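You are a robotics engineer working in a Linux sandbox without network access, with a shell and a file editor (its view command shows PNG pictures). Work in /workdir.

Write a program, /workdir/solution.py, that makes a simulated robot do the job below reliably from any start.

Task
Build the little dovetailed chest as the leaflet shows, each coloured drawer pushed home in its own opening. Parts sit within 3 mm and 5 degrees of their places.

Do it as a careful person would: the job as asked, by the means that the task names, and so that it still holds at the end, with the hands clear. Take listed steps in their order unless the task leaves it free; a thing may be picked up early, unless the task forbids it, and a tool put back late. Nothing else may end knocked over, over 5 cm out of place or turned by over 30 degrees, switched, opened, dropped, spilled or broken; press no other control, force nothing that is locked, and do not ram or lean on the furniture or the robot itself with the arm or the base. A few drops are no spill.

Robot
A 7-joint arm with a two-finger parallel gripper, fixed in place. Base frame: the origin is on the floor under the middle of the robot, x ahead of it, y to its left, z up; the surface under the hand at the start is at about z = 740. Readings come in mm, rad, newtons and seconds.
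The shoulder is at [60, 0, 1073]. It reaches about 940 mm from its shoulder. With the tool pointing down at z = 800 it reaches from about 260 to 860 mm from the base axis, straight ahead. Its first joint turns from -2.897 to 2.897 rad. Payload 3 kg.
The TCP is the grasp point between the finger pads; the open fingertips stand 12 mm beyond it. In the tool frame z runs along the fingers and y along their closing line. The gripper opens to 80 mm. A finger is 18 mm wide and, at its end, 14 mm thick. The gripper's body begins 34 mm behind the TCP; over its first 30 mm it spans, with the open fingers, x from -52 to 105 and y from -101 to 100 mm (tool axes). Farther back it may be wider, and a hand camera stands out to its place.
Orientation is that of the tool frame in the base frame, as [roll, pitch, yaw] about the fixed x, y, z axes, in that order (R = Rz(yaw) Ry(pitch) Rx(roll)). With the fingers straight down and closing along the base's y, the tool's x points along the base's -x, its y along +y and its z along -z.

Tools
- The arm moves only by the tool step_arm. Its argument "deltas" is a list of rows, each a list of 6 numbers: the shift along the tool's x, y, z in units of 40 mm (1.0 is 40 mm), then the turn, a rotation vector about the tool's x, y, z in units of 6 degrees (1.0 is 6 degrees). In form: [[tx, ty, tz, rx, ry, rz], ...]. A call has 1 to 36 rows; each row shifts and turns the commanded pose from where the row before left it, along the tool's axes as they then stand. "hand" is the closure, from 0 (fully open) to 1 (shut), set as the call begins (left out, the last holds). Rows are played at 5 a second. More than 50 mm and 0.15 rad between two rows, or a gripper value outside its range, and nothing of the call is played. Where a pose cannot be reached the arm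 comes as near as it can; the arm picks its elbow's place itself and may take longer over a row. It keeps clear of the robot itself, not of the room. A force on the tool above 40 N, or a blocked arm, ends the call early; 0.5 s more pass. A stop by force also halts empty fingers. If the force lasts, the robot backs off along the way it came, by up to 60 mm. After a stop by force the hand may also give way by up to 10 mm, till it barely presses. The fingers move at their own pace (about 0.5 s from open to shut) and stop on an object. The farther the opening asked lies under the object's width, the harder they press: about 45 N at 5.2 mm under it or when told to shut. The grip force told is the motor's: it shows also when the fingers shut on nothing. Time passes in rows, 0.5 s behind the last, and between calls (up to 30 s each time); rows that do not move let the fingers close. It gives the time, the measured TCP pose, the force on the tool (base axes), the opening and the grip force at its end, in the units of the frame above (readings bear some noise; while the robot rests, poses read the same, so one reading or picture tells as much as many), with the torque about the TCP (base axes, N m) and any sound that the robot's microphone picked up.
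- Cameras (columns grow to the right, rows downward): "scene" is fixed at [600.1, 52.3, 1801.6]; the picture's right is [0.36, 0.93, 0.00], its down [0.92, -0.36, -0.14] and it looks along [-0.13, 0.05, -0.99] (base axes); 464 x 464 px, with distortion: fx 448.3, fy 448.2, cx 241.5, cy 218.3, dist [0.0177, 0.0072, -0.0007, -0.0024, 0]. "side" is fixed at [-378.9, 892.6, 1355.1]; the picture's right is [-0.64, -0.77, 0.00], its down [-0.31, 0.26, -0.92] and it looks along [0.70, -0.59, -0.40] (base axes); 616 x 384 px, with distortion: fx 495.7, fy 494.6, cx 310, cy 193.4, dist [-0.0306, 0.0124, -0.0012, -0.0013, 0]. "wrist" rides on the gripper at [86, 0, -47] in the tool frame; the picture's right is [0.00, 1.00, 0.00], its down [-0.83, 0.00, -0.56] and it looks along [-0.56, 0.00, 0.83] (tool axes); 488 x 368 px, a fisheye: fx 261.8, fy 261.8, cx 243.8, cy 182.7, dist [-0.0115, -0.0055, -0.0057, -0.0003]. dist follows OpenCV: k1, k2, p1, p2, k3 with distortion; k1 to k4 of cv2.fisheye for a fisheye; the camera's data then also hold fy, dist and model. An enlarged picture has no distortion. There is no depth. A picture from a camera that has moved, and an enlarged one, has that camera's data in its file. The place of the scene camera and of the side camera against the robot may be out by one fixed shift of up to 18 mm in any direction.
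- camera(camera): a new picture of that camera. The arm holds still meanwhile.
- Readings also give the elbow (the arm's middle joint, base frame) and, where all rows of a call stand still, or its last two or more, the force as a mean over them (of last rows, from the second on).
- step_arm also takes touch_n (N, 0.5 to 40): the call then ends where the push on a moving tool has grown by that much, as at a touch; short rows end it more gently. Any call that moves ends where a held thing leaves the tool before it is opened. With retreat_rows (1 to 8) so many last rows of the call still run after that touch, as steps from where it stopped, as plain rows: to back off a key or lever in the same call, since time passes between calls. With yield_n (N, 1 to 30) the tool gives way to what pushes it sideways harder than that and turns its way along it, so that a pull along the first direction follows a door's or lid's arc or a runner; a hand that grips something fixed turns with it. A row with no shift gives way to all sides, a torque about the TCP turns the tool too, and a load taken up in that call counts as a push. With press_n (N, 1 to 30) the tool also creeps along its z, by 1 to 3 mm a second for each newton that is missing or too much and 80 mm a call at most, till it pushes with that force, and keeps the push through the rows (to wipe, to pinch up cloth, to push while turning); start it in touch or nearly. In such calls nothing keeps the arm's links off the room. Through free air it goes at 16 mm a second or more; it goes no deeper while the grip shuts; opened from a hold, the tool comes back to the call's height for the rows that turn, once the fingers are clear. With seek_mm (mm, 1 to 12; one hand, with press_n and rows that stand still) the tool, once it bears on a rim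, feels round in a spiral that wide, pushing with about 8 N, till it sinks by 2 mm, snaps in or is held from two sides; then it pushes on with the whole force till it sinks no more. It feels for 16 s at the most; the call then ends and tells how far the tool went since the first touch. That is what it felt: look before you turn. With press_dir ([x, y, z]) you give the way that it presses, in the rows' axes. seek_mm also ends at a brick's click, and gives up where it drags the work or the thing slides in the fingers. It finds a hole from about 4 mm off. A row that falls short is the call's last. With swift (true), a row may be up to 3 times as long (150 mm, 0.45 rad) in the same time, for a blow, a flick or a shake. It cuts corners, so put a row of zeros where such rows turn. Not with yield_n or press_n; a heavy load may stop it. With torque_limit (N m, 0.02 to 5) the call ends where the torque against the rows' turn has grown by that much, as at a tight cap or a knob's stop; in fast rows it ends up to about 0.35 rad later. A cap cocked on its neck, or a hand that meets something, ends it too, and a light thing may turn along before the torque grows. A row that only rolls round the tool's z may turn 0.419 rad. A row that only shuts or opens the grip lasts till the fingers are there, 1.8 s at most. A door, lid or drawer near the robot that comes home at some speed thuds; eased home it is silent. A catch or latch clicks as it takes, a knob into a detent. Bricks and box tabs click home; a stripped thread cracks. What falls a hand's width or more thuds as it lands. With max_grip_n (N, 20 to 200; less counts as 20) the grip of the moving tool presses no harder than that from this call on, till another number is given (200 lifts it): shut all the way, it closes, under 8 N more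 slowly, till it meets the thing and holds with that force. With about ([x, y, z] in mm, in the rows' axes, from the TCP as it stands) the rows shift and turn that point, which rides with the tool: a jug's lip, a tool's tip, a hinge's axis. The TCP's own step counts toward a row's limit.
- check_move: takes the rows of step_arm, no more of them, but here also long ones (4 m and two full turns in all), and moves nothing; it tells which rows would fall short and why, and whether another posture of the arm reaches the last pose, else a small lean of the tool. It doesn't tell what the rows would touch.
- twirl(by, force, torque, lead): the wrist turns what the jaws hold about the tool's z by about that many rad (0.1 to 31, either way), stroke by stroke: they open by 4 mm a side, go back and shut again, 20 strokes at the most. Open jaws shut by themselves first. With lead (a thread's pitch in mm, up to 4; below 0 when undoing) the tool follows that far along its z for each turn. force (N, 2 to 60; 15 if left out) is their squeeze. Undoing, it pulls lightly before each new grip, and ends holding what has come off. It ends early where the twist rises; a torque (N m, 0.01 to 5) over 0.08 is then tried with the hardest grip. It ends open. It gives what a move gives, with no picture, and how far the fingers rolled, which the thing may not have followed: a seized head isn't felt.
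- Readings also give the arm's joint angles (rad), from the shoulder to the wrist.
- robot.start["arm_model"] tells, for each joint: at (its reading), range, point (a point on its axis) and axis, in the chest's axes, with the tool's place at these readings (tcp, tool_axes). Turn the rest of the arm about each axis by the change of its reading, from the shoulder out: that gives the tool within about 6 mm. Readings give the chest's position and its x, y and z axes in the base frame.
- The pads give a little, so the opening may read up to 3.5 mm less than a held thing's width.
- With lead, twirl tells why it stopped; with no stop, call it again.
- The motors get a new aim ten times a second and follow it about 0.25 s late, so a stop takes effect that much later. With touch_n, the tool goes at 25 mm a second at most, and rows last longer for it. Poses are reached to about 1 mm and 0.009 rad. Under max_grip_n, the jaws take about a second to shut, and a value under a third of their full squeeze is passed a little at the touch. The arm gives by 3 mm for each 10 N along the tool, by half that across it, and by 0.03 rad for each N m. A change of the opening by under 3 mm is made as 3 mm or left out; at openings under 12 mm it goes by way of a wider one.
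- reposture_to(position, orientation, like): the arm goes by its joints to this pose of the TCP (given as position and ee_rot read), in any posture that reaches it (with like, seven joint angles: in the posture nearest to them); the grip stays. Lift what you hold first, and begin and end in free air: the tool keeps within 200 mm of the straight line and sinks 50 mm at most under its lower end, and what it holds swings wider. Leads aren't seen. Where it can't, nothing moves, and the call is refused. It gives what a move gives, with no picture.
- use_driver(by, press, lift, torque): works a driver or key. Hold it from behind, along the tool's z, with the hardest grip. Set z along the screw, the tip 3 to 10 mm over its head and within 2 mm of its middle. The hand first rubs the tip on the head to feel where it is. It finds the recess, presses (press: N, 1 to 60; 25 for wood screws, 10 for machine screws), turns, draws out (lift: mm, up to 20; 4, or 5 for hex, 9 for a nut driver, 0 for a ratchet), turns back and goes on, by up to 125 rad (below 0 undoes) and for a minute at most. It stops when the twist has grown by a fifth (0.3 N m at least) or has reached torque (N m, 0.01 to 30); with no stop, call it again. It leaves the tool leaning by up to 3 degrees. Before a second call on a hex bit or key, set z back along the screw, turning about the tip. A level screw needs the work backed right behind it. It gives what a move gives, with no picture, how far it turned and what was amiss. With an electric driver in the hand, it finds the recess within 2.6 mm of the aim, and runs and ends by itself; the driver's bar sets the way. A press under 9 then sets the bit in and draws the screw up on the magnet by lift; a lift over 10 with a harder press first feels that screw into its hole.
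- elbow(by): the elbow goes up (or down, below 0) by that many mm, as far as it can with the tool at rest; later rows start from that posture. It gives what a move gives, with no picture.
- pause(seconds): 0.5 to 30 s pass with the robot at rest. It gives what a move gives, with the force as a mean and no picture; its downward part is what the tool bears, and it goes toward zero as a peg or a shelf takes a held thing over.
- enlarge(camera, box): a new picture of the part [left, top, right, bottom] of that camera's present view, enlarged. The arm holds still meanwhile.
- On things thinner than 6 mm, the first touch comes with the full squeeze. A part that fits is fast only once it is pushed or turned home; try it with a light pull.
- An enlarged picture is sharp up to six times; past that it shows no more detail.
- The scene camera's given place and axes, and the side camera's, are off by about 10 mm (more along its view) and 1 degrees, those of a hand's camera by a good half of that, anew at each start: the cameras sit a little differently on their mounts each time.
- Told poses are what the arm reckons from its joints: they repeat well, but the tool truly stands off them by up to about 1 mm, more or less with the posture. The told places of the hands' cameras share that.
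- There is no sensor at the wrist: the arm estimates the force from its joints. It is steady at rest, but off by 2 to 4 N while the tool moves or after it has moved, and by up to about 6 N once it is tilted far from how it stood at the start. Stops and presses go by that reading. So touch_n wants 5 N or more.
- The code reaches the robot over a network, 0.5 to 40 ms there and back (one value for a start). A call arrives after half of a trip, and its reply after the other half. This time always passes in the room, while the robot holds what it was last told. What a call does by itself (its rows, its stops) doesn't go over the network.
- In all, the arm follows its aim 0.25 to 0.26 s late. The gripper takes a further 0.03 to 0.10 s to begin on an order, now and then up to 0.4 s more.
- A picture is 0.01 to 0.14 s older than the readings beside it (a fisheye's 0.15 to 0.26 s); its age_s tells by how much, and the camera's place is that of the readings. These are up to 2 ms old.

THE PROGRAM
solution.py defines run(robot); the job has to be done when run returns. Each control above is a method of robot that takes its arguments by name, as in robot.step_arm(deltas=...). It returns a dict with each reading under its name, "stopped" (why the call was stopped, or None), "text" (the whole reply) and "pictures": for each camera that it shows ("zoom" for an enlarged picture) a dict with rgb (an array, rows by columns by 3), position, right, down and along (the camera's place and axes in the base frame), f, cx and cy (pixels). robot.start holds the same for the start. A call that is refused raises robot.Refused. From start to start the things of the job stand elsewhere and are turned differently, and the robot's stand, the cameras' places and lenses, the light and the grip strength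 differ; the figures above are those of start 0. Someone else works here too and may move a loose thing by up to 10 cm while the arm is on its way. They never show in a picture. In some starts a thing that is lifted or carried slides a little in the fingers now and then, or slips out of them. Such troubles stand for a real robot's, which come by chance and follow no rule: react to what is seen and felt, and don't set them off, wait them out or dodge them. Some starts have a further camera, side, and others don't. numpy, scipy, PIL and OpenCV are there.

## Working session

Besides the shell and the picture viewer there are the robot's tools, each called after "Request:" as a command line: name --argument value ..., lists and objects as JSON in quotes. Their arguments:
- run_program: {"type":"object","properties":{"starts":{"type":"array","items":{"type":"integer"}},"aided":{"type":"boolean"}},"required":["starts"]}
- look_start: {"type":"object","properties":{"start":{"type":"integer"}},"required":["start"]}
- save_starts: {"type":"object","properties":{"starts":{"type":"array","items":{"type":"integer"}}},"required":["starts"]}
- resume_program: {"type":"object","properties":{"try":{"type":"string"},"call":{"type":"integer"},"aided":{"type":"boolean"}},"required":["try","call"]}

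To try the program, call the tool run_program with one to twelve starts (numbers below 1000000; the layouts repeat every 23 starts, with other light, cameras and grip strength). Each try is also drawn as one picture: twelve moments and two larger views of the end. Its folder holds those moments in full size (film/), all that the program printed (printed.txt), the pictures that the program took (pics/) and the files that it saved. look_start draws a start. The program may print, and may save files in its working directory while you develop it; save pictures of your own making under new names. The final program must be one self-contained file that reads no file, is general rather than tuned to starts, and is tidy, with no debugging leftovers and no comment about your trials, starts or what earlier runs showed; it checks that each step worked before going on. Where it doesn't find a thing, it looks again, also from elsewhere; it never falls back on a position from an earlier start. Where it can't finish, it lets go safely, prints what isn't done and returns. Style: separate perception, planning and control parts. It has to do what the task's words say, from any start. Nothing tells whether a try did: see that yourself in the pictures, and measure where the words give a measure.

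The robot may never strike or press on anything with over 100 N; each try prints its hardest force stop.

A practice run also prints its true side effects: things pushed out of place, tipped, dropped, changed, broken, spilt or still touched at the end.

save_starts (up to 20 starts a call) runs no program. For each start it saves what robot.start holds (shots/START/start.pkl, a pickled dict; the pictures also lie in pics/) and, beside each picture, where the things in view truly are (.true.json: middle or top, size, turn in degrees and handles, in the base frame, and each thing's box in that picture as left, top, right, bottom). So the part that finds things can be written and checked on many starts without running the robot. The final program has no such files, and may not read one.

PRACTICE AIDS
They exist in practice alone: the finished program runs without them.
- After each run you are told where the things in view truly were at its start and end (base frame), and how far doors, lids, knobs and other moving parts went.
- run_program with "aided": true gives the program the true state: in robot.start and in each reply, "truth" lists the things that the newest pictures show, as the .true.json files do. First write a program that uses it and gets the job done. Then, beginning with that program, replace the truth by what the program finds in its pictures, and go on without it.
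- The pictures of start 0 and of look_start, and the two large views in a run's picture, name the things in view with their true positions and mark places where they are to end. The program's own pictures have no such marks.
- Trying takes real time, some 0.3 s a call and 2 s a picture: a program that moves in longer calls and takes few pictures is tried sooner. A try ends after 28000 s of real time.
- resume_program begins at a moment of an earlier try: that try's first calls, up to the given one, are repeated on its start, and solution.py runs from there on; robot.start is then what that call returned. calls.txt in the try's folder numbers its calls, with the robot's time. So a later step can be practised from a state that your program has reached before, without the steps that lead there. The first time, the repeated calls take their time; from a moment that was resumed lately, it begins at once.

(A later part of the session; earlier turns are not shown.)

```bash
cd /workdir && cat src/d_search.py src/e_eye.py
```

```text
# ======================================================================================
# Perception: searching pictures for a shape
# ======================================================================================

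# Warmth, redness (both against the bench's wood) and log brightness: means, then spreads.
COLOURS = {
    "bench": ((0.0, 0.0, 5.05), (0.05, 0.018, 0.35)),
    LIGHT: ((-0.11, 0.04, 5.1), (0.09, 0.035, 0.4)),
    "shade": ((0.0, 0.07, 4.6), (0.08, 0.025, 0.3)),
    DARK: ((0.03, 0.15, 4.4), (0.11, 0.04, 0.45)),
    GREY: ((-0.53, 0.0, 4.9), (0.08, 0.03, 0.35)),
    PAPER: ((-0.40, 0.02, 5.4), (0.12, 0.03, 0.15)),
    "red": ((0.35, 0.63, 4.6), (0.25, 0.18, 0.5)),
    "yellow": ((0.40, -0.30, 4.9), (0.35, 0.10, 0.5)),
    "blue": ((-0.88, 0.04, 4.7), (0.17, 0.06, 0.5)),
    "green": ((-0.37, -0.44, 4.7), (0.15, 0.12, 0.5)),
}


def tones(image):
    red, green, blue = np.moveaxis(np.log(image + 8), -1, 0)
    return np.stack([red - blue, red - green - 0.74 * (green - blue), (red + green + blue) / 3], -1)


def bench_tint(views):
    """Warmth and redness of the bench, the warmest large area in the views."""
    found = np.vstack([tones(view.image[::4, ::4]).reshape(-1, 3)[:, :2] for view in views])
    yellowness = found[:, 0] - found[:, 1]
    tint = np.median(found[yellowness > np.percentile(yellowness, 70)], 0)
    for _ in range(5):
        tint = np.median(found[np.linalg.norm((found - tint) * [1, 2], axis=1) < 0.08], 0)
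    return np.r_[tint, 0].astype(np.float32)


@lru_cache(maxsize=4000)
def outlook(shape, eye, most):
    """What of the shape is seen from `eye`: its edges, the air past their ends, and its faces."""
    eye = np.array(eye)
    edges = shape.open_edges(eye, shape.edge_weight > 0.3)
    onward = np.vstack([shape.edge_directions[edges], -shape.edge_directions[edges]])
    past = np.tile(shape.edge_points[edges], (2, 1)) + 18 * onward
    free = np.flatnonzero((shape.distance(past) > 8) & ~shape.hides(past, eye))
    edges, free = spaced(edges, most), spaced(free, most // 4)
    facing = (unit(eye - shape.face_points) * shape.face_normals).sum(1) > 0.2
    facing &= ~shape.hides(shape.face_points, eye, 0.1)
    faces = {m: shape.face_points[spaced(np.flatnonzero(facing & (shape.face_material == m)), most // 4)]
             for m in set(shape.face_material[facing]) - {ROUND}}
    marks = shape.apparent_edges(edges, eye)[0]
    return [(marks, shape.edge_directions[edges]), (past[free], onward[free])], faces


class Clues:
    """Maps of a view's edges and colours, from fine to coarse."""

    def __init__(self, view, tint):
        self.view = view
        across, down = (cv2.Sobel(view.image, -1, *d, scale=1 / 8) for d in ((1, 0), (0, 1)))
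        # Doubling the gradient's angle makes both polarities of an edge count alike.
        field = np.dstack([(across ** 2 - down ** 2).sum(2), 2 * (across * down).sum(2)])
        contrast = np.sqrt(np.linalg.norm(field, axis=2)) / (view.image.mean(2) + 60)
        self.field = unit(field) * np.clip((contrast - 0.012) / 0.035, 0, 1)[..., None]
        seen = tones(view.image) - tint
        odds = {name: (1 + (((seen - mean) / spread) ** 2).sum(2) / 10) ** -6.5 / np.prod(spread) ** 0.5
                for name, (mean, spread) in COLOURS.items()}
        total = sum(odds.values()) + 0.1
        self.colours = {name: (chance / total).astype(np.float32) for name, chance in odds.items()}
        self.colours[LIGHT] += self.colours["shade"]
        self.colours[DARK] += 0.4 * self.colours["shade"]
        self.cover(())

    def cover(self, bodies):
        """Leave out what the fingers and these bodies fill."""
        view = self.view
        self.open = np.ones(view.image.shape[:2], np.float32)
        volumes = [(view.fingers, view.tool.local)] + [(b.shape, view.pose_of(b)) for b in bodies]
        for volume, pose in volumes:
            for solid in volume.solids:
                points = moved(inv(view.camera) @ pose, solid.wire(20))
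                pixels = view.pixels(points[points[:, 2] > 10]).astype(np.int32)
                if len(pixels):
                    cv2.fillConvexPoly(self.open, cv2.convexHull(pixels), 0)
        self.open = cv2.erode(self.open, np.ones((3, 3), np.uint8))
        self.levels = {}

    def level(self, key, level):
        if (key, level) not in self.levels:
            if level:
                maps = cv2.pyrDown(self.level(key, level - 1))
                if key == "edges":
                    maps[..., :2] /= np.maximum(np.linalg.norm(maps[..., :2], axis=2), 0.6)[..., None]
            else:
                maps = self.field if key == "edges" else self.colours[key]
                maps = np.dstack([maps, np.ones_like(self.open)]) * self.open[..., None]
            self.levels[key, level] = maps.astype(np.float32)
        return self.levels[key, level]

    def project(self, relative, points):
        """Pixel columns and rows of the points, for each pose (in the camera's frame)."""
        homogeneous = np.c_[points, np.ones(len(points))].astype(np.float32).T
        x, y, z = (relative[:, row].astype(np.float32) @ homogeneous for row in range(3))
        scale = np.float32(self.view.focal) / np.maximum(z, 1)
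        return x * scale + np.float32(self.view.centre[0]), y * scale + np.float32(self.view.centre[1])

    def sample(self, key, level, u, v):
        return cv2.remap(self.level(key, level), u / 2 ** level, v / 2 ** level, cv2.INTER_LINEAR)

    def line_matches(self, relative, points, directions, level):
        """For each pose and point: how well an edge runs there in that direction, and if it is seen."""
        u, v = self.project(relative, points)
        du, dv = np.subtract(self.project(relative, points + directions), (u, v))
        found = self.sample("edges", level, u, v)
        match = found[..., 0] * (dv * dv - du * du) - 2 * found[..., 1] * du * dv
        return match / (du * du + dv * dv + 1e-6), found[..., 2]

    def tally(self, body, poses, tolerance, most):
        """For each pose: matched and seen shares of the edges, of the air past them, of each material."""
        view = self.view
        relative = (inv(view.camera) @ poses)[:, :3].astype(np.float32)
        materials = sorted(set(body.shape.face_material) - {ROUND})
        sums = np.zeros((len(poses), 2 + len(materials), 2))
        depth = np.maximum(relative[:, 2, 3], 1)
        outside = abs(view.pixels(relative[:, :, 3]) - view.size / 2) - view.size / 2
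        near = np.flatnonzero(outside.max(1) < 0.7 * body.shape.radius * view.focal / depth)
        if not len(near):
            return sums
        distance = np.median(np.maximum(depth[near], 60))
        level = int(np.clip(np.round(np.log2(tolerance * view.focal / distance / 1.4)), 0, 5))
        # Poses that are seen from much the same side share one outlook.
        cell = 0.25 * 1.3 ** np.round(np.log(distance) / np.log(1.3))
        eyes = -np.einsum("nij,ni->nj", relative[near, :, :3], relative[near, :, 3])
        cells = np.round(eyes / cell).astype(int)
        codes = cells @ [1, 1000, 1000000]
        for code in np.unique(codes):
            group = near[codes == code]
            lines, faces = outlook(body.shape, tuple(cells[np.argmax(codes == code)] * cell), most)
            for row, (points, directions) in enumerate(lines):
                if len(points):
                    sums[group, row] = np.mean(self.line_matches(relative[group], points, directions, level), 2).T
            for material, points in faces.items():
                key = body.name if material == PAINT else material
                found = self.sample(key, level, *self.project(relative[group], points))
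                sums[group, 2 + materials.index(material)] = found.mean(1)
        return sums


def likeness(body, poses, clues, tolerance, most=160):
    """How well the body would match the pictures at each pose, from 0 to about 1."""
    batches = np.array_split(poses, 1 + len(poses) // 100000)
    sums = sum(np.concatenate([clue.tally(body, batch, tolerance, most) for batch in batches])
               for clue in clues)
    shares = np.maximum(sums[..., 0], 0) / (sums[..., 1] + 0.15)
    edges = np.maximum(shares[:, 0] - 0.6 * shares[:, 1], 0)
    return edges * (shares[:, 2:] + 0.1).prod(1) ** (0.7 / (shares.shape[1] - 2))


def jittered(poses, spread, count, random):
    """`count` poses round each given one (itself the first), spread in the parent's axes."""
    noise = random.normal(size=(len(poses), count, 6)) * np.r_[spread[:3], np.radians(spread[3:])]
    noise[:, 0] = 0
    turns = Rotation.from_rotvec(noise[..., 3:].reshape(-1, 3)).as_matrix()
    result = np.repeat(poses, count, axis=0)
    result[:, :3, :3] = turns @ result[:, :3, :3]
    result[:, :3, 3] += noise[..., :3].reshape(-1, 3)
    return result


def distinct(poses, scores, shape, count, apart):
    """The best poses, no two of them nearer than `apart` at every corner."""
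    order = np.argsort(-scores)[:40 * count]
    probes = np.c_[np.diag(shape.high), np.ones(3)].T
    marks = (poses[order] @ probes)[:, :3]
    alive, chosen = np.ones(len(order), bool), []
    while alive.any() and len(chosen) < count:
        best = np.argmax(alive)
        chosen.append(order[best])
        for symmetry in shape.symmetries:
            twin = (poses[order[best]] @ symmetry @ probes)[:3]
            alive &= np.linalg.norm(marks - twin, axis=1).max(1) > apart
    return poses[chosen], scores[chosen]


def climb(body, seeds, clues, tolerance, freedom, rounds=5):
    """Improve the seeds by ever smaller random steps; gives the best few and their likeness."""
    random = np.random.default_rng(0)
    reach = np.r_[1, 1, 1, [np.degrees(1 / body.shape.radius)] * 3] * freedom
    for _ in range(rounds):
        count = int(np.clip(2400 // len(seeds), 40, 400))
        poses = jittered(seeds, 0.6 * tolerance * reach, count, random).reshape(-1, count, 4, 4)
        scores = likeness(body, poses.reshape(-1, 4, 4), clues, tolerance).reshape(-1, count)
        poses = poses[np.arange(len(poses)), scores.argmax(1)]
        seeds, scores = distinct(poses, scores.max(1), body.shape, max(4, len(seeds) // 2), tolerance)
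        tolerance *= 0.72
    return seeds, scores


def attitudes(shape, leaning):
    """The ways in which the shape may rest, flat or also leaning, without those that look alike."""
    turns = list(shape.stances)
    if leaning:
        turns += [turn for angle in range(0, 360, 18) for turn in (rx(angle), ry(angle), ry(90) @ rz(angle))]
    kept = []
    for turn in turns:
        twins = [other @ a @ b for other in kept for a in shape.symmetries for b in shape.lookalikes]
        if all(turn[2] @ twin[2] < 0.99 for twin in twins):
            kept.append(turn)
    return kept


def sweep(body, clues, centre, reach, stances, floors):
    """Search within `reach` of `centre` for the body, in one of these stances on one of these floors."""
    shape = body.shape
    step = max(6.0, shape.radius / 14)
    axis = np.arange(-reach, reach + 1, step)
    spots = np.stack(np.meshgrid(axis, axis), -1).reshape(-1, 2)
    spots = spots[np.linalg.norm(spots, axis=1) <= reach] + centre[:2]
    key = body.name if body.name in DRAWERS else min(set(shape.face_material), key=lambda m: m != DARK)
    seeds = []
    for stance, floor in itertools.product(stances, floors):
        places = np.c_[spots, np.full(len(spots), floor - moved(stance, shape.corners)[:, 2].min())]
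        places = places[colour_near(clues, key, places, 0.8 * shape.radius)]
        halved = any(np.allclose(rz(180) @ stance, stance @ s, atol=1e-6) for s in shape.symmetries)
        yaws = np.arange(0, 180 if halved else 360, np.degrees(1.5 * step / shape.radius))
        poses = np.repeat(np.float32([rz(yaw) @ stance for yaw in yaws]), len(places), axis=0)
        poses[:, :3, 3] = np.tile(places, (len(yaws), 1))
        if len(poses):
            seeds.append(distinct(poses, likeness(body, poses, clues, step, 56), shape, 60, 2 * step))
    if not seeds:
        return [], []
    seeds, _ = distinct(*map(np.concatenate, zip(*seeds)), shape, 60 + 4 * len(seeds), 2 * step)
    tilt = 1.5 if shape in (DRAWER, SHELF) or len(stances) > 1 else 0.4 * (body.name in PARTS)
    return climb(body, seeds.astype(float), clues, step, np.array([1, 1, 0.5 * (tilt > 0), tilt, tilt, 1]))


def colour_near(clues, key, places, radius):
    """Which places have a patch of this colour within `radius`, in some view."""
    near = np.zeros(len(places), bool)
    for clue in clues:
        points = moved(inv(clue.view.camera), places)
        width = int(np.clip(radius * clue.view.focal / np.median(points[:, 2]) / 2, 1, 100))
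        patches = cv2.dilate(clue.level(key, 1)[..., 0], np.ones((2 * width + 1,) * 2, np.uint8))
        u, v = np.round(clue.view.pixels(points) / 2).astype(int).T
        inside = (u >= 0) & (v >= 0) & (u < patches.shape[1]) & (v < patches.shape[0])
        near[inside] |= patches[v[inside], u[inside]] > 0.45
    return near


def likely_grips(load, clue, count=8):
    """Ways in which the held part may have sunk and turned in the fingers, the likeliest first."""
    view, shape = clue.view, load.shape
    down = unit(-UP @ view.tool.local[:3, :3] * [1, 0, 1])
    across = np.cross(down, [0, 1, 0])
    fine = np.array([frame(sink * down + aside * across) @ ry(turn)
                     for sink in (-1, 0, 1) for aside in (-2, -1, 0, 1, 2) for turn in (-1, 0, 1)])
    poses, scores = [], []
    for sink, turn in itertools.product(range(0, 25, 3), range(-27, 28, 3)):
        poses.append(frame(sink * down) @ fine @ ry(turn) @ load.pose)
        relative = inv(view.mount.local) @ poses[-1]
        eye = inv(relative[len(fine) // 2])[:3, 3]
        chosen = shape.open_edges(eye, shape.few_per_edge)
        marks = shape.apparent_edges(chosen, eye)[0]
        match, seen = clue.line_matches(relative, marks, shape.edge_directions[chosen], 2)
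        scores.append((match - 0.35 * seen) @ shape.edge_weight[chosen])
    return distinct(np.concatenate(poses), np.concatenate(scores), shape, count, 2.0)[0] @ inv(load.local)


# ======================================================================================
# Perception: the hand's camera, and what is known of the bench
# ======================================================================================

ON_BENCH = (30, 30, 1.0, 0.3, 0.3, 20)
LOOSE = (10, 10, 6, 12, 12, 12)
AT_REST = (0.6, 0.6, 0.3, 0.08, 0.08, 0.25)
PUSHED = (3, 3, 0.3, 0.08, 0.08, 2)
SEATED = (0.35, 0.25, 0.2, 0.1, 0.1, 0.25)
GRIPPED = (0.7, 0.25, 0.7, 0.3, 0.7, 0.3)
SLID = (2, 0.25, 2, 0.3, 2, 0.3)
RIGID = (0.02,) * 6
# How freely a search varies each of a pose's shifts and turns.
ON_A_PLANE = np.array([1, 1, 0.3, 0.1, 0.1, 1])
ANY_WAY = np.array([1, 1, 0.5, 1, 1, 1])
# Shares of a thing's edges that a view has to bear out.
CHANCE, SEEN, WELL_SEEN = 0.35, 0.5, 0.78


class World:
    """The latest known pose of everything on the bench."""

    def __init__(self):
        self.bodies, self.racks, self.last_seen = {}, [], {}

    def __getitem__(self, name):
        return self.bodies[name]

    @property
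    def chest(self):
        """The base and all that sits in it."""
        base = self["base"]
        return [base] + [body for body in self.bodies.values() if body.parent is base]

    @property
    def load(self):
        """The part in the fingers, if any."""
        return next((body for body in self.bodies.values() if body.held), None)

    @property
    def loose(self):
        """The parts that wait on the bench."""
        return [body for body in self.others(self["base"]) if body.name in PARTS and body.parent is None]

    def others(self, *bodies):
        """All that stands on the bench besides these bodies."""
        return [b for b in (*self.bodies.values(), *self.racks) if b not in bodies and not b.held]

    def set_loose(self, body, pose):
        body.parent, body.held = None, False
        body.expect(pose, LOOSE if body.name in PARTS and body.name != "base" else ON_BENCH)

    def set_held(self, body, in_tool):
        body.parent, body.held = Node(np.eye(4), GRIPPED), True
        body.expect(in_tool, RIGID)

    def set_seated(self, body):
        body.parent, body.held = self["base"], False
        body.expect(PARTS[body.name][1], SEATED)

    def forget(self, body, pose):
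        """Note that the body is no longer where it was, and may be near this pose."""
        self.last_seen[body.name] = pose[:3, 3]
        del self.bodies[body.name]

    def add_rack(self, body):
        """Note the rails in which a thin part stands, if it is upright on its board."""
        if body.shape in RACKS and tilt_of(body.pose) < 10 and lowest(body.shape, body.pose) > TABLE + 6:
            pose = shift(*body.pose[:2, 3], TABLE + BOARD_THICKNESS) @ rz(heading(body.pose[:, 0]))
            self.racks.append(Body("rack", RACKS[body.shape], pose))


class Eye:
    """Takes enlarged pictures with the hand's camera."""

    def __init__(self, robot, arm):
        self.robot, self.arm, self.tint = robot, arm, None
        lens = robot.start["pictures"]["wrist"]
        self.focal, self.centre = lens["f"], np.array([lens["cx"], lens["cy"]])
        self.size = np.array(lens["rgb"].shape[1::-1])
        camera = frame(lens["position"])
        axes = np.array([lens["right"], lens["down"], lens["along"]]).T
        camera[:3, :3] = Rotation.from_matrix(axes).as_matrix()
        self.mount = Node(inv(arm.pose) @ camera, (5, 5, 5, 0.7, 0.7, 0.7))

    def look(self, points, margin=8.0):
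        """A view that holds these points, with `margin` mm round them."""
        seen = moved(inv(self.arm.pose @ self.mount.local), points)
        depth = np.maximum(seen[:, 2:], 30)
        low = np.clip((seen[:, :2] - margin) / depth, -1.1, 1.0).min(0)
        high = np.clip((seen[:, :2] + margin) / depth, -1.0, 1.1).max(0)
        return self.window((low + high) / 2, max((high - low).max() / 2, 0.16))

    def window(self, middle, half):
        """A view of a square of directions, given as tangents from the camera's axis."""
        corners = middle + half * np.array([[-1, -1], [1, -1], [-1, 1], [1, 1]])
        radii = np.linalg.norm(corners, axis=1, keepdims=True) + 1e-9
        u, v = (self.centre + self.focal * corners * np.arctan(radii) / radii).T
        box = np.array([[max(u[0], u[2]), max(v[0], v[1])], [min(u[1], u[3]), min(v[2], v[3])]])
        box = np.clip(box, [[0, 0], [60, 60]], [self.size - 60, self.size])
        self.arm.steady()
        reply = self.robot.enlarge(camera="wrist", box=[int(round(x)) for x in box.ravel()])
        return View(reply["pictures"]["zoom"], self.arm.pose, round(self.arm.gap), self.mount)

    def clues(self, views, covered=()):
        clues = [Clues(view, self.tint) for view in views]
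        for clue in clues:
            clue.cover(covered)
        return clues


def edge_matches(body, views, others=()):
    """The amount of the body's visible edges that the views bear out, and the whole amount."""
    matched = total = 0.0
    for view in views:
        chosen = view.edges_in_sight(body, others)
        if len(chosen):
            edges = view.measure(body, chosen, 3)
            close = np.exp(-(edges.offsets / np.hypot(1.0, 0.25 * edges.scale)) ** 2)
            weight = edges.lit * body.shape.edge_weight[chosen] / (1 + (2 * edges.unsure / edges.scale) ** 2)
            matched += (weight * np.sqrt(edges.strength) * close).sum()
            total += weight.sum()
    return matched, total


def support(body, views, others=()):
    """The share of the body's visible edges that the views bear out."""
    matched, total = edge_matches(body, views, others)
    return matched / (total + 10)


def evidence(body, views, others=()):
    """How much more of the body's edges the views bear out than chance would."""
    matched, total = edge_matches(body, views, others)
    return matched - CHANCE * total


def grip_evidence(load, view, others):
    """As `evidence`, but short edges, which tell most of a slide, count nearly as long ones do."""
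    chosen = view.edges_in_sight(load, others)
    if not len(chosen):
        return 0.0
    edges, lines = view.measure(load, chosen, 4), load.shape.edge_line[chosen]
    close = np.exp(-(edges.offsets / np.hypot(1.0, 1.5 * edges.unsure)) ** 2)
    weight = edges.lit * load.shape.edge_weight[chosen] / np.maximum(np.bincount(lines)[lines], 4) ** 0.75
    return weight @ (np.sqrt(edges.strength) * close - CHANCE) / 4 ** 0.25


def is_gone(body, views, others):
    """Whether the views show enough of the body's place to tell that it is not there."""
    matched, total = edge_matches(body, views, others)
    log("  gone?", body.name, matched / (total + 1), total)  #dev
    return total > 40 and matched < CHANCE * total


def paint_of(drawer, clues):
    """The colour of the drawer's front, or None if no colour stands out."""
    scores = {name: likeness(Body(name, DRAWER, drawer.pose), drawer.pose[None], clues, 1.0)[0] for name in DRAWERS}
    log("  paint", list(scores.values()))  #dev
    best = max(scores, key=scores.get)
    return best if scores[best] > 1.3 * min(scores.values()) else None


def best_fit(body, poses, views, others, world, spans=(6, 4, 3, 2, 2)):
    """Fit a loose body from each of the poses and keep the best; gives its lead over the next."""
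    results = []
    for pose in poses:
        world.set_loose(body, pose)
        for view in views:
            view.tool.local = view.tool.prior
        fit_edges(views, [body], others, spans)
        results.append((evidence(body, views, others), body.local, [view.tool.local for view in views]))
    results.sort(key=lambda result: -result[0])
    world.set_loose(body, results[0][1])
    for view, tool in zip(views, results[0][2]):
        view.tool.local = tool
    return results[0][0] - results[min(1, len(results) - 1)][0]


def tell_apart(body, views, others, world):
    """Choose among the body's lookalike poses; gives the lead of the best."""
    lead = np.inf
    for _ in range(2 if len(body.shape.lookalikes) > 1 else 0):
        poses = [body.pose @ turn for turn in body.shape.lookalikes]
        lead = best_fit(body, poses, views, others, world, (4, 3, 2))
    return lead


def nearer_than(body, view, others):
    """The other parts that may stand between the camera and the body."""
    eye = view.camera[:3, 3]
    limit = np.linalg.norm(view.pose_of(body)[:3, 3] - eye)
    return [other for other in others if other.name in PARTS and other.name != "base"
            and np.linalg.norm(view.pose_of(other)[:3, 3] - eye) < limit]


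def climb_near(body, pose, clues, tolerance, freedom):
    """The poses near this one at which the body best matches the clues."""
    seeds = jittered(pose[None], tolerance * freedom, 12, np.random.default_rng(1))
    return list(climb(body, seeds, clues, tolerance, freedom, 6)[0][:3])


def guesses_near(body, views, eye, others, tolerance):
    """The body's expected pose and those near it at which it best matches the views."""
    clues = [eye.clues([view], nearer_than(body, view, others))[0] for view in views]
    freedom = ON_A_PLANE if body.name == "base" else ANY_WAY
    return [body.pose, *climb_near(body, body.pose, clues, tolerance, freedom)]


def carcase_of(world):
    """The chest without its drawers, as one body."""
    names = tuple(sorted(part.name for part in world.chest if part.name not in DRAWERS))
    return Body("base", carcase_shape(names), world["base"].pose)


def follow_chest(views, eye, world, pushes=()):
    """Correct the poses of the chest's parts by new views; gives their support.

    The chest is taken to have stayed where it was unless another pose fits clearly better.
    `pushes` are poses to which it may have been pushed.
    """
    base, chest, held = world["base"], world.chest, [world.load] if world.load else []
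    others, nodes = world.others(*chest) + held, [*(view.tool for view in views), *chest]

    def restore(state):
        for node, local in zip(nodes, state):
            node.local = local

    def attempt(state, pose, spread):
        restore(state)
        base.expect(pose, spread)
        fit_edges(views, chest, others)
        matched, total = np.sum([edge_matches(part, views, chest + others) for part in chest], axis=0)
        return matched / (total + 10), [node.local for node in nodes]

    share, state = attempt([node.local for node in nodes], blend(on_bench(BASE, base.pose), base.pose, 0.7), AT_REST)
    guesses = list(pushes)
    if share < WELL_SEEN:
        found = climb_near(carcase_of(world), base.pose, eye.clues(views, held), 7, ON_A_PLANE)
        guesses += [base.pose, *(on_bench(BASE, pose) for pose in found)]
    best = max((attempt(state, guess, PUSHED) for guess in guesses), key=lambda result: result[0], default=(0,))
    if best[0] > share + 0.06:
        log("follow chest", share, best[0])  #dev
        share, state = best
    restore(state)
    base.expect(base.local, AT_REST)
    return share


def follow_load(views, eye, world, may_slide):
    """Correct how the held part sits in the fingers; gives its support."""
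    load, others = world.load, world.others()
    grip, start = load.parent, load.parent.local

    def attempt(guess, spread):
        grip.expect(guess, spread)
        fit_edges(views, [load], others)
        distance, angle = gap_between(start, grip.local)
        return np.mean([grip_evidence(load, view, others) for view in views]) - 0.03 * (distance + angle), grip.local

    guesses = likely_grips(load, eye.clues(views[-1:])[0]) if may_slide else []
    stayed = max((attempt(start @ shift(0, 0, z), GRIPPED) for z in (0, -0.7, 0.7)), key=lambda result: result[0])
    slid = max((attempt(guess, SLID) for guess in guesses), key=lambda result: result[0], default=stayed)
    follow_load.lead = slid[0] - stayed[0]  #dev
    grip.expect(slid[1] if slid[0] > stayed[0] + 1.0 else stayed[1], GRIPPED)
    return support(load, views, others)


def calibrate(eye, world, views, far_views):
    """Find how the camera sits on the hand from views of the base from several sides."""
    base = world["base"]
    guess, found = base.pose, []
    for view in views:
        world.set_loose(base, guess)
        base.expect(guesses_near(base, [view], eye, (), 9)[1], LOOSE)
        fit_edges([view], [base], (), (8, 6, 4, 3, 2, 2))
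        log("calib view", support(base, [view]), base.pose[:3, 3])  #dev
        if support(base, [view]) > 0.4:
            found.append((view, base.pose))
    world.set_loose(base, on_bench(BASE, guess))
    if len(found) < 3:
        return False
    for view, pose in found:
        view.tool.local = base.pose @ inv(pose) @ view.tool.local
    views = [view for view, _ in found]
    fit_edges(views, [base], (), (3,) * 6, [eye.mount])
    lead = tell_apart(base, views, (), world)
    world.set_loose(base, on_bench(BASE, base.pose))
    fit_edges(views + far_views, [base], (), (3, 2, 2, 2), [eye.mount])
    log("calibrated", support(base, views), lead, six(inv(eye.mount.prior) @ eye.mount.local), six(base.pose))  #dev
    return support(base, views) > 0.5


def lowest(volume, pose):
    return moved(pose, volume.corners)[:, 2].min()


def on_bench(shape, pose):
    """The pose levelled and set down on the bench's top."""
    pose = levelled(pose)
    return shift(0, 0, TABLE - lowest(shape, pose)) @ pose


def settled(shape, pose):
    """The pose laid squarely on the bench or on a board, if it all but lies so."""
    for height in (0.0, BOARD_THICKNESS):
        square = shift(0, 0, height) @ on_bench(shape, pose)
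        if abs(moved(square - pose, shape.corners)).max() < 1.8:
            return square
    return pose
```

```bash
cd /workdir && cat src/b_models.py | sed -n 1,281p; cat dev/debug.py dev/d_all.py; cat dev/lib.py; cat lg.sh resume.sh
```

```text
# ======================================================================================
# Models of the parts and of the hand
# ======================================================================================

AIR, LIGHT, DARK, PAINT, ROUND, GREY, PAPER = range(7)


class Solid:
    """A convex prism: an outline in x, y between two heights."""

    def __init__(self, outline, low, high, material=LIGHT, pose=np.eye(4)):
        n = len(outline)
        self.recipe = outline, low, high, material, pose
        self.corners = moved(pose, [(x, y, z) for z in (low, high) for x, y in outline])
        ring = [(i, (i + 1) % n) for i in range(n)]
        self.edges = ring + [(i + n, j + n) for i, j in ring] + [(i, i + n) for i in range(n)]
        self.planes = np.unique(ConvexHull(self.corners).equations.round(5) + 0.0, axis=0)
        self.material = material

    def placed(self, pose):
        return Solid(*self.recipe[:4], pose @ self.recipe[4])

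    def wire(self, step=3.0):
        """Points along all its edges."""
        ends = [(self.corners[i], self.corners[j]) for i, j in self.edges]
        return np.vstack([np.linspace(a, b, 2 + int(np.linalg.norm(b - a) / step)) for a, b in ends])


def block(x0, x1, y0, y1, z0, z1, material=LIGHT):
    return Solid([(x0, y0), (x1, y0), (x1, y1), (x0, y1)], z0, z1, material)


def disc(radius, corners=8):
    angles = (np.arange(corners) + 0.5) * 2 * np.pi / corners
    return radius * np.c_[np.cos(angles), np.sin(angles)]


class Volume:
    """A union of convex solids."""

    def __init__(self, solids):
        self.solids = solids
        most = max(len(s.planes) for s in solids)
        self.planes = np.array([np.resize(s.planes, (most, 4)) for s in solids], np.float32)
        self.corners = np.vstack([s.corners for s in solids])
        self.low, self.high = self.corners.min(0), self.corners.max(0)
        self.radius = np.linalg.norm(self.corners, axis=1).max()
        self.wire = np.unique(np.vstack([s.wire() for s in solids]).round(2), axis=0)

    def _heights(self, points):
        flat = self.planes.reshape(-1, 4)
        heights = flat[:, :3] @ np.asarray(points, np.float32).T + flat[:, 3:]
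        return heights.reshape(*self.planes.shape[:2], -1)

    def distance(self, points):
        """Distance of points from the volume: never too large, and below 0 inside it."""
        return self._heights(points).max(1).min(0)

    def material_at(self, points):
        inside = self._heights(points).max(1) <= 0
        return (inside * np.array([s.material for s in self.solids])[:, None]).max(0)

    def hides(self, points, eye, shrink=0.2):
        """Which points lie behind the volume, seen from `eye`."""
        start = self._heights(points) + shrink
        slope = self._heights([eye]) + shrink - start
        crossing = -start / np.where(abs(slope) < 1e-6, 1e-6, slope)
        entering = slope <= -1e-6
        enter = np.where(entering, crossing, 0).max(1)
        leave = np.where(entering, 1, crossing).min(1)
        return (np.maximum(enter, 0) < np.minimum(leave, 1)).any(0)


class Shape(Volume):
    """A thing's volume, with points along its edges and over its faces.

    `symmetries` are turns that leave it the same, `lookalikes` turns that nearly do, and
    `stances` turns in which it can rest on the bench.
    """

    def __init__(self, solids, fillets, symmetries=(), lookalikes=(), stances=(), step=1.5):
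        super().__init__(solids)
        self.symmetries = [np.eye(4), *symmetries]
        self.lookalikes = [np.eye(4), *lookalikes]
        self.stances = [np.eye(4), *stances]
        self._sample_edges(step, fillets)
        self._sample_faces(3 * step)

    def _sample_edges(self, step, fillets):
        ends = [solid.corners[[i, j]] for solid in self.solids if solid.material != ROUND
                for i, j in solid.edges]
        samples, lines = [], {}
        for start, end in ends:
            along, count = unit(end - start), int((np.linalg.norm(end - start) - 1.0) / step)
            along *= np.sign(along @ [0.31, 0.53, 0.79])
            line = lines.setdefault(tuple(np.r_[along, np.cross(start, along)].round(2) + 0.0), len(lines))
            samples += [(*(start + end) / 2 + (k - (count - 1) / 2) * step * along, *along, line)
                        for k in range(count)]
        points, directions, numbers = np.split(np.array(samples), [3, 6], axis=1)
        # A ring round each point tells a true edge from a seam between two solids.
        across = unit(np.cross(directions, [0.31, 0.53, 0.79]))
        angles = np.arange(72)[:, None] * np.pi / 36 + 0.013
        ring = (across[:, None] * np.cos(angles)
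                + np.cross(directions, across)[:, None] * np.sin(angles))
        stuff = self.material_at((points[:, None] + 0.15 * ring).reshape(-1, 3)).reshape(-1, 72)
        air = (stuff == AIR).sum(1)
        mixed = sum((stuff == m).any(1).astype(int) for m in (LIGHT, DARK, PAINT)) > 1
        keep = (air > 3) & ((abs(air - 36) > 5) | mixed)
        kept = np.flatnonzero(keep)
        kept = kept[np.sort(np.unique(points[kept].round(1), axis=0, return_index=True)[1])]
        convex = air[kept] > 41
        self.edge_points, self.edge_directions = points[kept], directions[kept]
        self.edge_line = numbers[kept, 0].astype(int)
        self.edge_outward = unit((ring * (stuff == AIR)[..., None]).sum(1))[kept]
        self.edge_fillet = np.array([fillets.get(m, 0.0) for m in stuff[kept].max(1)]) * convex
        self.edge_weight = np.where(convex, 1.0, np.where(mixed[kept], 0.6, 0.25))
        self.few_per_edge = np.concatenate([spaced(np.flatnonzero(self.edge_line == line), 6)
                                            for line in np.unique(self.edge_line)])

    def open_edges(self, eye, among=slice(None)):
        """The edge points that the shape itself neither hides from `eye` nor shows end on."""
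        chosen = np.arange(len(self.edge_points))[among]
        points = self.edge_points[chosen]
        slant = abs((unit(points - eye) * self.edge_directions[chosen]).sum(1))
        return chosen[(slant < 0.985) & ~self.hides(points, eye, 0.1)]

    def apparent_edges(self, chosen, eye):
        """Where these rounded edges show from `eye`, and how unsure (mm) that is."""
        points, outward = self.edge_points[chosen], self.edge_outward[chosen]
        across = unit(np.cross(points - eye, self.edge_directions[chosen]))
        cosine = (across * outward).sum(1, keepdims=True)
        outline, fillet = abs(cosine) > 0.7, self.edge_fillet[chosen, None]
        marks = points + fillet * (np.where(outline, across * np.sign(cosine), outward) - 1.414 * outward)
        return marks, (0.07 + fillet * np.where(outline, 0.15, 0.5))[:, 0]

    def _sample_faces(self, step):
        axes = [np.arange(-int(h / step), int(h / step) + 1) * step + c
                for c, h in zip((self.low + self.high) / 2, (self.high - self.low) / 2)]
        grid = np.stack(np.meshgrid(*axes), -1).reshape(-1, 3)
        found = []
        for solid in self.solids:
            for plane in solid.planes:
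                height = grid @ plane[:3] + plane[3]
                points = (grid - np.outer(height, plane[:3]))[(height >= -step) & (height < 0)]
                margins = np.sort(points @ solid.planes[:, :3].T + solid.planes[:, 3], axis=1)
                points = points[margins[:, -2] < -0.9]
                if len(points):
                    points = points[self.distance(points + 0.3 * plane[:3]) > 0.1]
                    found += [(*p, *plane[:3], solid.material) for p in points]
        found = np.array(found)
        self.face_points, self.face_normals = found[:, :3], found[:, 3:6]
        self.face_material = found[:, 6].astype(int)


def _tails(low, high):
    """The dovetails at both ends of the base and of the top."""
    solids = []
    for s in (-1, 1):
        root, end = s * 59.6, s * 72.0
        solids.append(Solid([(root, -12.6), (end, -15), (end, 15), (root, 12.6)], low, high))
        for t in (-1, 1):
            outline = [(root, t * 31.4), (end, t * 29), (end, t * 46), (root, t * 46)]
            solids.append(Solid(outline, low, high))
    return solids


def _base():
    solids = [block(-80, 80, -54, 54, -13, 1, DARK),
              block(-59.6, -3.4, -46, 46, 1, 13), block(3.4, 59.6, -46, 46, 1, 13),
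              block(-3.4, 3.4, -46, -40.5, 1, 13), block(-3.4, 3.4, 30.3, 46, 1, 13),
              block(-3.4, 3.4, -40.5, 30.3, 1, 8), *_tails(1, 13)]
    return Shape(solids, {DARK: 2.0}, lookalikes=[rz(180)])


def _side():
    """Its grooved inner face is at -x, the groove for the back panel at +y."""
    solids = [block(-6, 6, -46, 35.8, -40, -3.4, DARK), block(-6, 6, -46, 35.8, 3.4, 40, DARK),
              block(-1, 6, -46, 35.8, -3.4, 3.4, DARK), block(-1, 6, 35.8, 42.6, -40, 40, DARK),
              block(-6, 6, 42.6, 46, -40, 40, DARK)]
    for y, s in itertools.product((-22, 22), (-1, 1)):
        outline = [(-6, y - 9), (6, y - 6.6), (6, y + 6.6), (-6, y + 9)]
        solids.append(Solid(outline, s * 40, s * 51.7, DARK))
    return Shape(solids, {DARK: 0.4}, lookalikes=[rx(180), ry(180), rz(180)],
                 stances=[rx(180), ry(90), ry(-90), rx(90), rx(-90)])


def _back():
    return Shape([block(-64.6, 64.6, -3, 3, -39.8, 39.8)], {LIGHT: 0.6},
                 [rx(180), ry(180), rz(180)], stances=[rx(90), ry(90)])


def _divider():
    solids = [block(-3, 3, -40.9, 40.9, -16, 20.6), block(-3, 3, -35, 35, -20.6, -16)]
    return Shape(solids, {LIGHT: 0.6}, [rz(180)], [rx(180)], [rx(180), rx(90), ry(90)])


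def _shelf():
    solids = [block(-64.6, 64.6, -40.9, 40.9, -21.3, -15.3), block(-3, 3, -40.9, 40.9, -15.3, 21.3)]
    return Shape(solids, {LIGHT: 0.6}, [rz(180)], stances=[rx(90)])


def _top():
    solids = [block(-59.6, 59.6, -46, 46, -17.5, -5.5), *_tails(-17.5, -5.5),
              block(-28, 28, -7, 7, -5.5, 17.5, DARK)]
    return Shape(solids, {DARK: 3.0}, [rz(180)], stances=[rx(90), ry(90)])


def _drawer():
    """Its painted front and knob are at -y."""
    solids = [block(-28, 28, -34, -26, -18, 18, PAINT),
              block(-28, -24, -26, 48, -18, 18), block(24, 28, -26, 48, -18, 18),
              block(-24, 24, 44, 48, -18, 18), block(-24, 24, -26, 44, -18, -14),
              Solid(disc(4.3), 34, 41, ROUND, rx(90)), Solid(disc(8.0), 41, 48, ROUND, rx(90))]
    return Shape(solids, {LIGHT: 0.7, PAINT: 0.7}, stances=[rx(180), rx(-90), ry(90), ry(-90)])


def _board(width, depth):
    solid = block(-width / 2, width / 2, -depth / 2, depth / 2, -5.5, 5.5, GREY)
    return Shape([solid], {}, [rz(180)], step=4)


def _leaflet():
    """It stands like a tent, with its print towards -y."""
    outline = [(-96.5, -132.5), (96.5, -132.5), (37.5, 132.5)]
    return Shape([Solid(outline, -210, 210, PAPER, rz(90) @ rx(90))], {}, step=6)


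@lru_cache(maxsize=None)
def hand_volume(gap):
    """The hand in the tool frame, with its fingers `gap` apart."""
    solids = [block(-21, 21, -102, 102, -115, -34), Solid(disc(50), -230, -103),
              block(-52.5, -21, -20, 20, -100, -44), block(74, 111, -15, 15, -92, -52),
              block(21, 80, -7, 7, -112, -78)]
    return Volume(solids + finger_solids(gap))


def finger_solids(gap, pad=0.0):
    solids = []
    for s in (-1, 1):
        inner = gap / 2
        tip = [(12, inner - pad), (12, inner + 14), (-9, inner + 15), (-9, inner - pad)]
        shank = [(-9, inner + 6), (-9, inner + 15), (-34, inner + 27), (-34, inner + 1)]
        for outline, half in ((tip, 9.3), (shank, 10.7)):
            solids.append(Solid([(z, s * y) for z, y in outline], -half, half, LIGHT, ry(-90)))
    return solids


BASE, SIDE, BACK, DIVIDER = _base(), _side(), _back(), _divider()
SHELF, TOP, DRAWER = _shelf(), _top(), _drawer()
FIXTURES = {"leaflet": _leaflet(), "carcase board": _board(250, 300), "drawer board": _board(210, 270)}

# Each part's shape and its place in the finished chest, in the frame of the base:
# x to the right and y to the back as seen from the front, z up.
PARTS = {
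    "base": (BASE, np.eye(4)),
    "right side": (SIDE, shift(66, 0, 53)),
    "left side": (SIDE, shift(-66, 0, 53) @ ry(180)),
    "back": (BACK, shift(0, 39.2, 52.8)),
    "divider": (DIVIDER, shift(0, -5.1, 29)),
    "shelf": (SHELF, shift(0, -5.1, 71.1)),
    "top": (TOP, shift(0, 0, 110.5)),
    "red": (DRAWER, shift(-31.5, -12, 31)),
    "yellow": (DRAWER, shift(31.5, -12, 31)),
    "blue": (DRAWER, shift(-31.5, -12, 73.8)),
    "green": (DRAWER, shift(31.5, -12, 73.8)),
}
DRAWERS = ("red", "yellow", "blue", "green")
# The low rails that hold the thin parts upright on their board.
RACKS = {SIDE: Volume([block(-11, 11, -38, 38, 0, 10)]), BACK: Volume([block(-42, 42, -8, 8, 0, 10)]),
         DIVIDER: Volume([block(-8, 8, -26, 26, 0, 5)])}
BOARD_THICKNESS = 11.0
TABLE = 740.0


@lru_cache(maxsize=None)
def carcase_shape(names):
    """These parts, each in its place, as one shape."""
    solids = [solid.placed(PARTS[name][1]) for name in names for solid in PARTS[name][0].solids]
    return Shape(solids, {}, step=2.5)


# ---------------- development hooks ----------------
import pickle, time, traceback, base64, zlib
np.set_printoptions(precision=2, suppress=True, linewidth=200)
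DEV = {"calls": 0, "t": 0.0, "n": 0, "views": [], "cpu": time.process_time(), "truth": {}}


def _fmt(x):
    if isinstance(x, (float, np.floating)):
        return "%.2f" % x
    if isinstance(x, (tuple, list)):
        return "(" + " ".join(_fmt(y) for y in x) + ")"
    return str(x)


def log(*args):
    with open("log.txt", "a") as f:
        print("[%d %.0fs]" % (DEV["calls"], DEV["t"]), *[_fmt(a) for a in args], file=f)


def six(pose):
    t = twist(pose)
    return np.r_[t[:3], np.degrees(t[3:])]


def overlay(view, bodies, others=(), k=2):
    im = cv2.resize(np.clip(view.image, 0, 255).astype(np.uint8)[..., ::-1], None, fx=k, fy=k, interpolation=cv2.INTER_CUBIC)
    for b in bodies:
        if not isinstance(b.shape, Shape):
            continue
        c = view.edges_in_sight(b, (*bodies, *others))
        if not len(c):
            continue
        e = view.measure(b, c, 2); px, o, s = view.pixels(e.points), e.offsets, e.strength
        for u, oo, ss in zip(px, o, s):
            cv2.circle(im, tuple(((u * k + (k - 1) / 2) * 16).astype(int)), 14, (0, 255, 0) if ss > .3 and abs(oo) < 1 else (255, 0, 255), -1, cv2.LINE_AA, 4)
    return im


def show(tag, views, bodies):
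    t = time.process_time()
    ims = [overlay(v, bodies) for v in views]
    h = max(i.shape[0] for i in ims)
    im = np.hstack([cv2.copyMakeBorder(i, 0, h - i.shape[0], 0, 0, 0) for i in ims])
    DEV["n"] += 1
    cv2.imwrite("o%03d_%s.jpg" % (DEV["calls"], tag.replace(" ", "_")), im, [1, 88])


class Counted:
    def __init__(self, robot):
        self._robot, self.start, self.Refused = robot, robot.start, robot.Refused

    def sabotage(self, kw):
        b = DEV.get("builder")
        load = b and b.world.load
        if not load:
            self.__dict__["left"] = None
            return None
        if self.__dict__.get("left") is None:
            self.left = 10 ** 6
            key = load.name.split()[-1]
            if DROPS.get(key, 0) > self.__dict__.setdefault("rng", np.random.default_rng(SEED + int(abs(self.start["position"][0] * 1000 + self.start["position"][1] * 10)))).random():
                DROPS[key] -= 1
                self.left = int(self.rng.integers(*ROWS))
        rows = kw["deltas"]
        moving = sum(any(abs(x) > 1e-9 for x in r) for r in rows)
        if self.left >= moving or len(kw) > 1:
            self.left -= moving
            return None
        k = max(self.left, 0); self.left = 10 ** 6
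        if k:
            DEV["calls"] += 1; self._robot.step_arm(deltas=rows[:k])
        DEV["calls"] += 2
        self._robot.step_arm(deltas=rows[k:k + 2], hand=float(np.clip(1 - (b.arm.gap + 8) / 80, 0, 1)))
        r = dict(self._robot.step_arm(deltas=[[0] * 6], hand=1.0))
        r["stopped"] = "injected drop"
        log("INJECT", load.name, r["position"], r["finger_gap"])
        return r

    def __getattr__(self, name):
        def call(**kw):
            r = self.sabotage(kw) if name == "step_arm" else None
            if r is None:
                DEV["calls"] += 1
                r = getattr(self._robot, name)(**kw)
            DEV["t"] = r.get("t", DEV["t"])
            if r.get("stopped"):
                log("STOPPED", name, r["stopped"], r.get("contact_force"))
            snd = [l for l in r["text"].splitlines() if "sound" in l.lower() or "heard" in l.lower()]
            if snd:
                log("SOUND", snd)
            if name == "enlarge":
                DEV["zoom"] = r["pictures"]["zoom"]
            if "truth" in r:
                DEV["truth"] = r["truth"]
            return r
        return call


_window = Eye.window


def _logged_window(self, middle, half):
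    v = _window(self, middle, half)
    v.call = DEV["calls"]
    z = DEV["zoom"]
    if DEV.get("builder"):
        st = snapshot(DEV["builder"]); del st["start"]
        st.update(tool=self.arm.pose, gap=self.arm.gap, png=cv2.imencode(".png", z["rgb"][..., ::-1])[1], lens={k: z[k] for k in ("f", "cx", "cy")})
        pickle.dump(st, open("v%03d.pkl" % v.call, "wb"))
    return v


Eye.window = _logged_window


def snapshot(builder):
    w = builder.world
    return {"bodies": [(b.name, b.local, b.prior, b.spread, b.held, None if b.parent is None else "base" if not b.held else b.parent.local) for b in w.bodies.values()],
          "racks": [(r.shape.low, r.shape.high, r.pose) for r in w.racks], "mount": (builder.eye.mount.local, builder.eye.mount.prior), "tint": builder.eye.tint,
          "start": DEV.get("start"), "calls": DEV["calls"], "last_seen": w.last_seen}


def checkpoint(builder):
    log("checkpoint", len(builder.world.chest))
    pickle.dump(snapshot(builder), open("ck%03d.pkl" % DEV["calls"], "wb"))


def restore(builder, st):
    w = builder.world
    for name, local, prior, spread, held, parent in st["bodies"]:
        b = w.bodies[name] = Body(name, PARTS[name][0] if name in PARTS else FIXTURES[name], local)
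        b.prior, b.spread, b.held = prior, spread, held
    for name, local, prior, spread, held, parent in st["bodies"]:
        if held:
            w.set_held(w[name], local); w[name].parent.local = parent
        elif parent is not None:
            w[name].parent = w["base"]
    for lo, hi, pose in st["racks"]:
        w.racks.append(Body("rack", Volume([block(lo[0], hi[0], lo[1], hi[1], lo[2], hi[2])]), pose))
    builder.eye.mount.local, builder.eye.mount.prior = st["mount"]
    builder.eye.tint = st["tint"]


RESUME = None
DROPS, SEED, ROWS = {}, 0, (3, 13)
SCRIPT = None


def run(robot):
    robot = Counted(robot)
    st = pickle.loads(zlib.decompress(base64.b64decode(RESUME))) if RESUME else None
    now = robot.start
    if st:
        DEV["calls"] = st["calls"]; robot.start = st["start"]
    first = robot.start
    DEV["start"] = {k: v for k, v in first.items() if k != "pictures"}
    DEV["start"]["pictures"] = {n: {**p, "rgb": np.zeros_like(p["rgb"])} for n, p in first["pictures"].items()}
    b = DEV["builder"] = Builder(robot)
    if st:
        restore(b, st); b.arm._note(now); b.arm.at_rest = False; b.arm.aim = b.arm.pose
        b.done = {p.name for p in b.world.chest}; b.sited = len(b.done) > 2; b.world.last_seen = st.get("last_seen", {})
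    try:
        SCRIPT(b) if SCRIPT else b.build()
        b.finish()
    except Exception:
        log(traceback.format_exc()); print(traceback.format_exc().splitlines()[-1])
    log("cpu", time.process_time() - DEV["cpu"])
DROPS = {"side": 1, "back": 1, "divider": 1, "shelf": 1, "top": 1, "red": 1, "yellow": .5, "blue": .5, "green": .5}
import glob,sys,pickle,json,time
sys.path.insert(0,'/workdir')
for _f in sorted(glob.glob('/workdir/src/[a-s]_*.py')):
    exec(compile(open(_f).read(),_f,'exec'))
from tr import truth
from mont import mont
np.set_printoptions(precision=2,suppress=True,linewidth=170)
def start_of(s): return pickle.load(open(f'/workdir/shots/{s}/start.pkl','rb'))
NAMES={'chest base':'base','chest back panel':'back','chest divider':'divider','chest shelf':'shelf','chest top':'top','red brad drawer':'red','yellow brad drawer':'yellow','blue brad drawer':'blue','green brad drawer':'green','chest leaflet':'leaflet'}
def true_bodies(things):
    out={}
    for t in things:
        n=NAMES.get(t['name'],t['name']);P=shift(*t['centre'])@rz(t['yaw'])
        if n=='chest side':
            n='left side' if t['tilt']>90 else 'right side'
            if t['tilt']>90: P=P@rx(180)
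        if n=='carcase board': P[2,3]=745.5
        out[n]=Body(n,PARTS[n][0] if n in PARTS else FIXTURES[n],P);out[n].tilt=t['tilt']%180
    return out
def told_mount(pic,tool):
    C=frame(pic['position']);C[:3,:3]=Rotation.from_matrix(np.array([pic['right'],pic['down'],pic['along']]).T).as_matrix()
    return inv(tool)@C
def survey_of(s):
    st,L=pickle.load(open(glob.glob(f'/workdir/runs/01[23]_start{s}/survey.pkl')[0],'rb'))
    m=Node(told_mount(L[0][1],L[0][0]),(5,5,5,.7,.7,.7))
    return st,[View(z,P,80,m) for P,z in L],m
SURVEYS=list(range(18))+[19,21]
def overlay(view,bodies,others=(),k=2):
    im=cv2.resize(np.clip(view.image,0,255).astype(np.uint8)[...,::-1],None,fx=k,fy=k,interpolation=cv2.INTER_CUBIC)
    for b in bodies:
        P=view.pose_of(b);c=view.open_edges(b.shape,P);c=c[view.shows(moved(P,b.shape.edge_points[c]),[o for o in (*bodies,*others) if o is not b])]
        if not len(c): continue
        pts,px,al=view.lines(b.shape,P,c);o,s,n=view.nearest_edges(px,al,2,np.full(len(c),4.))
        for u,oo,ss in zip(px,o,s): cv2.circle(im,tuple(((u*k+(k-1)/2)*16).astype(int)),10,(0,255,0) if ss>.3 and abs(oo)<1 else (255,0,255),-1,cv2.LINE_AA,4)
    return im
def plan_view(bodies,K,extra=(),k=.6):
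    im=np.full((int(1000*k),int(1500*k),3),255,np.uint8)
    px=lambda p:(np.c_[750-p[:,1],1000-p[:,0]]*k).astype(np.int32)
    cv2.circle(im,tuple(px(K.shoulder[None])[0]),8,(0,0,0),-1)
    col={'red':(0,0,255),'yellow':(0,200,255),'blue':(255,0,0),'green':(0,160,0)}
    for b in bodies:
        for so in b.shape.solids: cv2.polylines(im,[cv2.convexHull(px(moved(b.pose,so.corners)))],True,col.get(b.name,(90,90,90)),1)
        cv2.putText(im,b.name[:5],tuple(px(b.pose[None,:3,3])[0]),0,.35,(0,0,0))
    for v,P in extra:
        for so in v.solids: cv2.polylines(im,[cv2.convexHull(px(moved(P,so.corners)))],True,(255,0,255),1)
    return im
_src=open('/workdir/dev/debug.py').read()
exec(_src[:_src.index('class Counted')]+_src[_src.index('def snapshot'):_src.index('RESUME = None')])
def log(*a): print(*[_fmt(x) for x in a])
def show(*a): pass
class Stub: pass
def load_view(run,call):
    st=pickle.load(open(f'/workdir/runs/{run}/v{call:03d}.pkl','rb'));b=Stub();b.world=World();b.eye=Eye.__new__(Eye);b.eye.mount=Node(np.eye(4),(5,5,5,.7,.7,.7));restore(b,st)
    v=View({**st['lens'],'rgb':cv2.imdecode(st['png'],1)[...,::-1]},st['tool'],round(st['gap']),b.eye.mount);v.call=call
    return v,b.world,b.eye
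def calls_of(run): return sorted(int(f.split('/v')[-1][:-4]) for f in glob.glob(f'/workdir/runs/{run}/v[0-9]*.pkl'))
def load_ck(run,call):
    st=pickle.load(open(f'/workdir/runs/{run}/ck{call:03d}.pkl','rb'));b=Stub();b.world=World();b.eye=Eye.__new__(Eye);b.eye.mount=Node(np.eye(4),(5,5,5,.7,.7,.7));restore(b,st)
    b.planner=Planner(Kinematics(st['start']),b.world);return b
#!/bin/bash
# lg.sh RUN [grep -v pattern] [width] : compact log
cd /workdir; d=runs/$1; [ -d $d ] || d=$(ls -d runs/$1* | head -1); sed -E 's/ +/ /g; s/\[ /[/g; s/ \]/]/g; s/step_arm stopped in //; s/; the commanded pose[^(]*//' $d/log.txt | grep -Ev "${2:-^$}" | cut -c1-${3:-200}
#!/bin/bash
# resume.sh runs/NNN_startS CALL [script.py] -> solution.py that resumes from that checkpoint
cd /workdir; python3 - "$1" "$2" > dev/_resume.py <<'P'
import sys,zlib,base64
print("RESUME = %r"%base64.b64encode(zlib.compress(open("%s/ck%03d.pkl"%(sys.argv[1],int(sys.argv[2])),"rb").read())).decode())
P
./build.sh dev/debug.py dev/_resume.py $3
```

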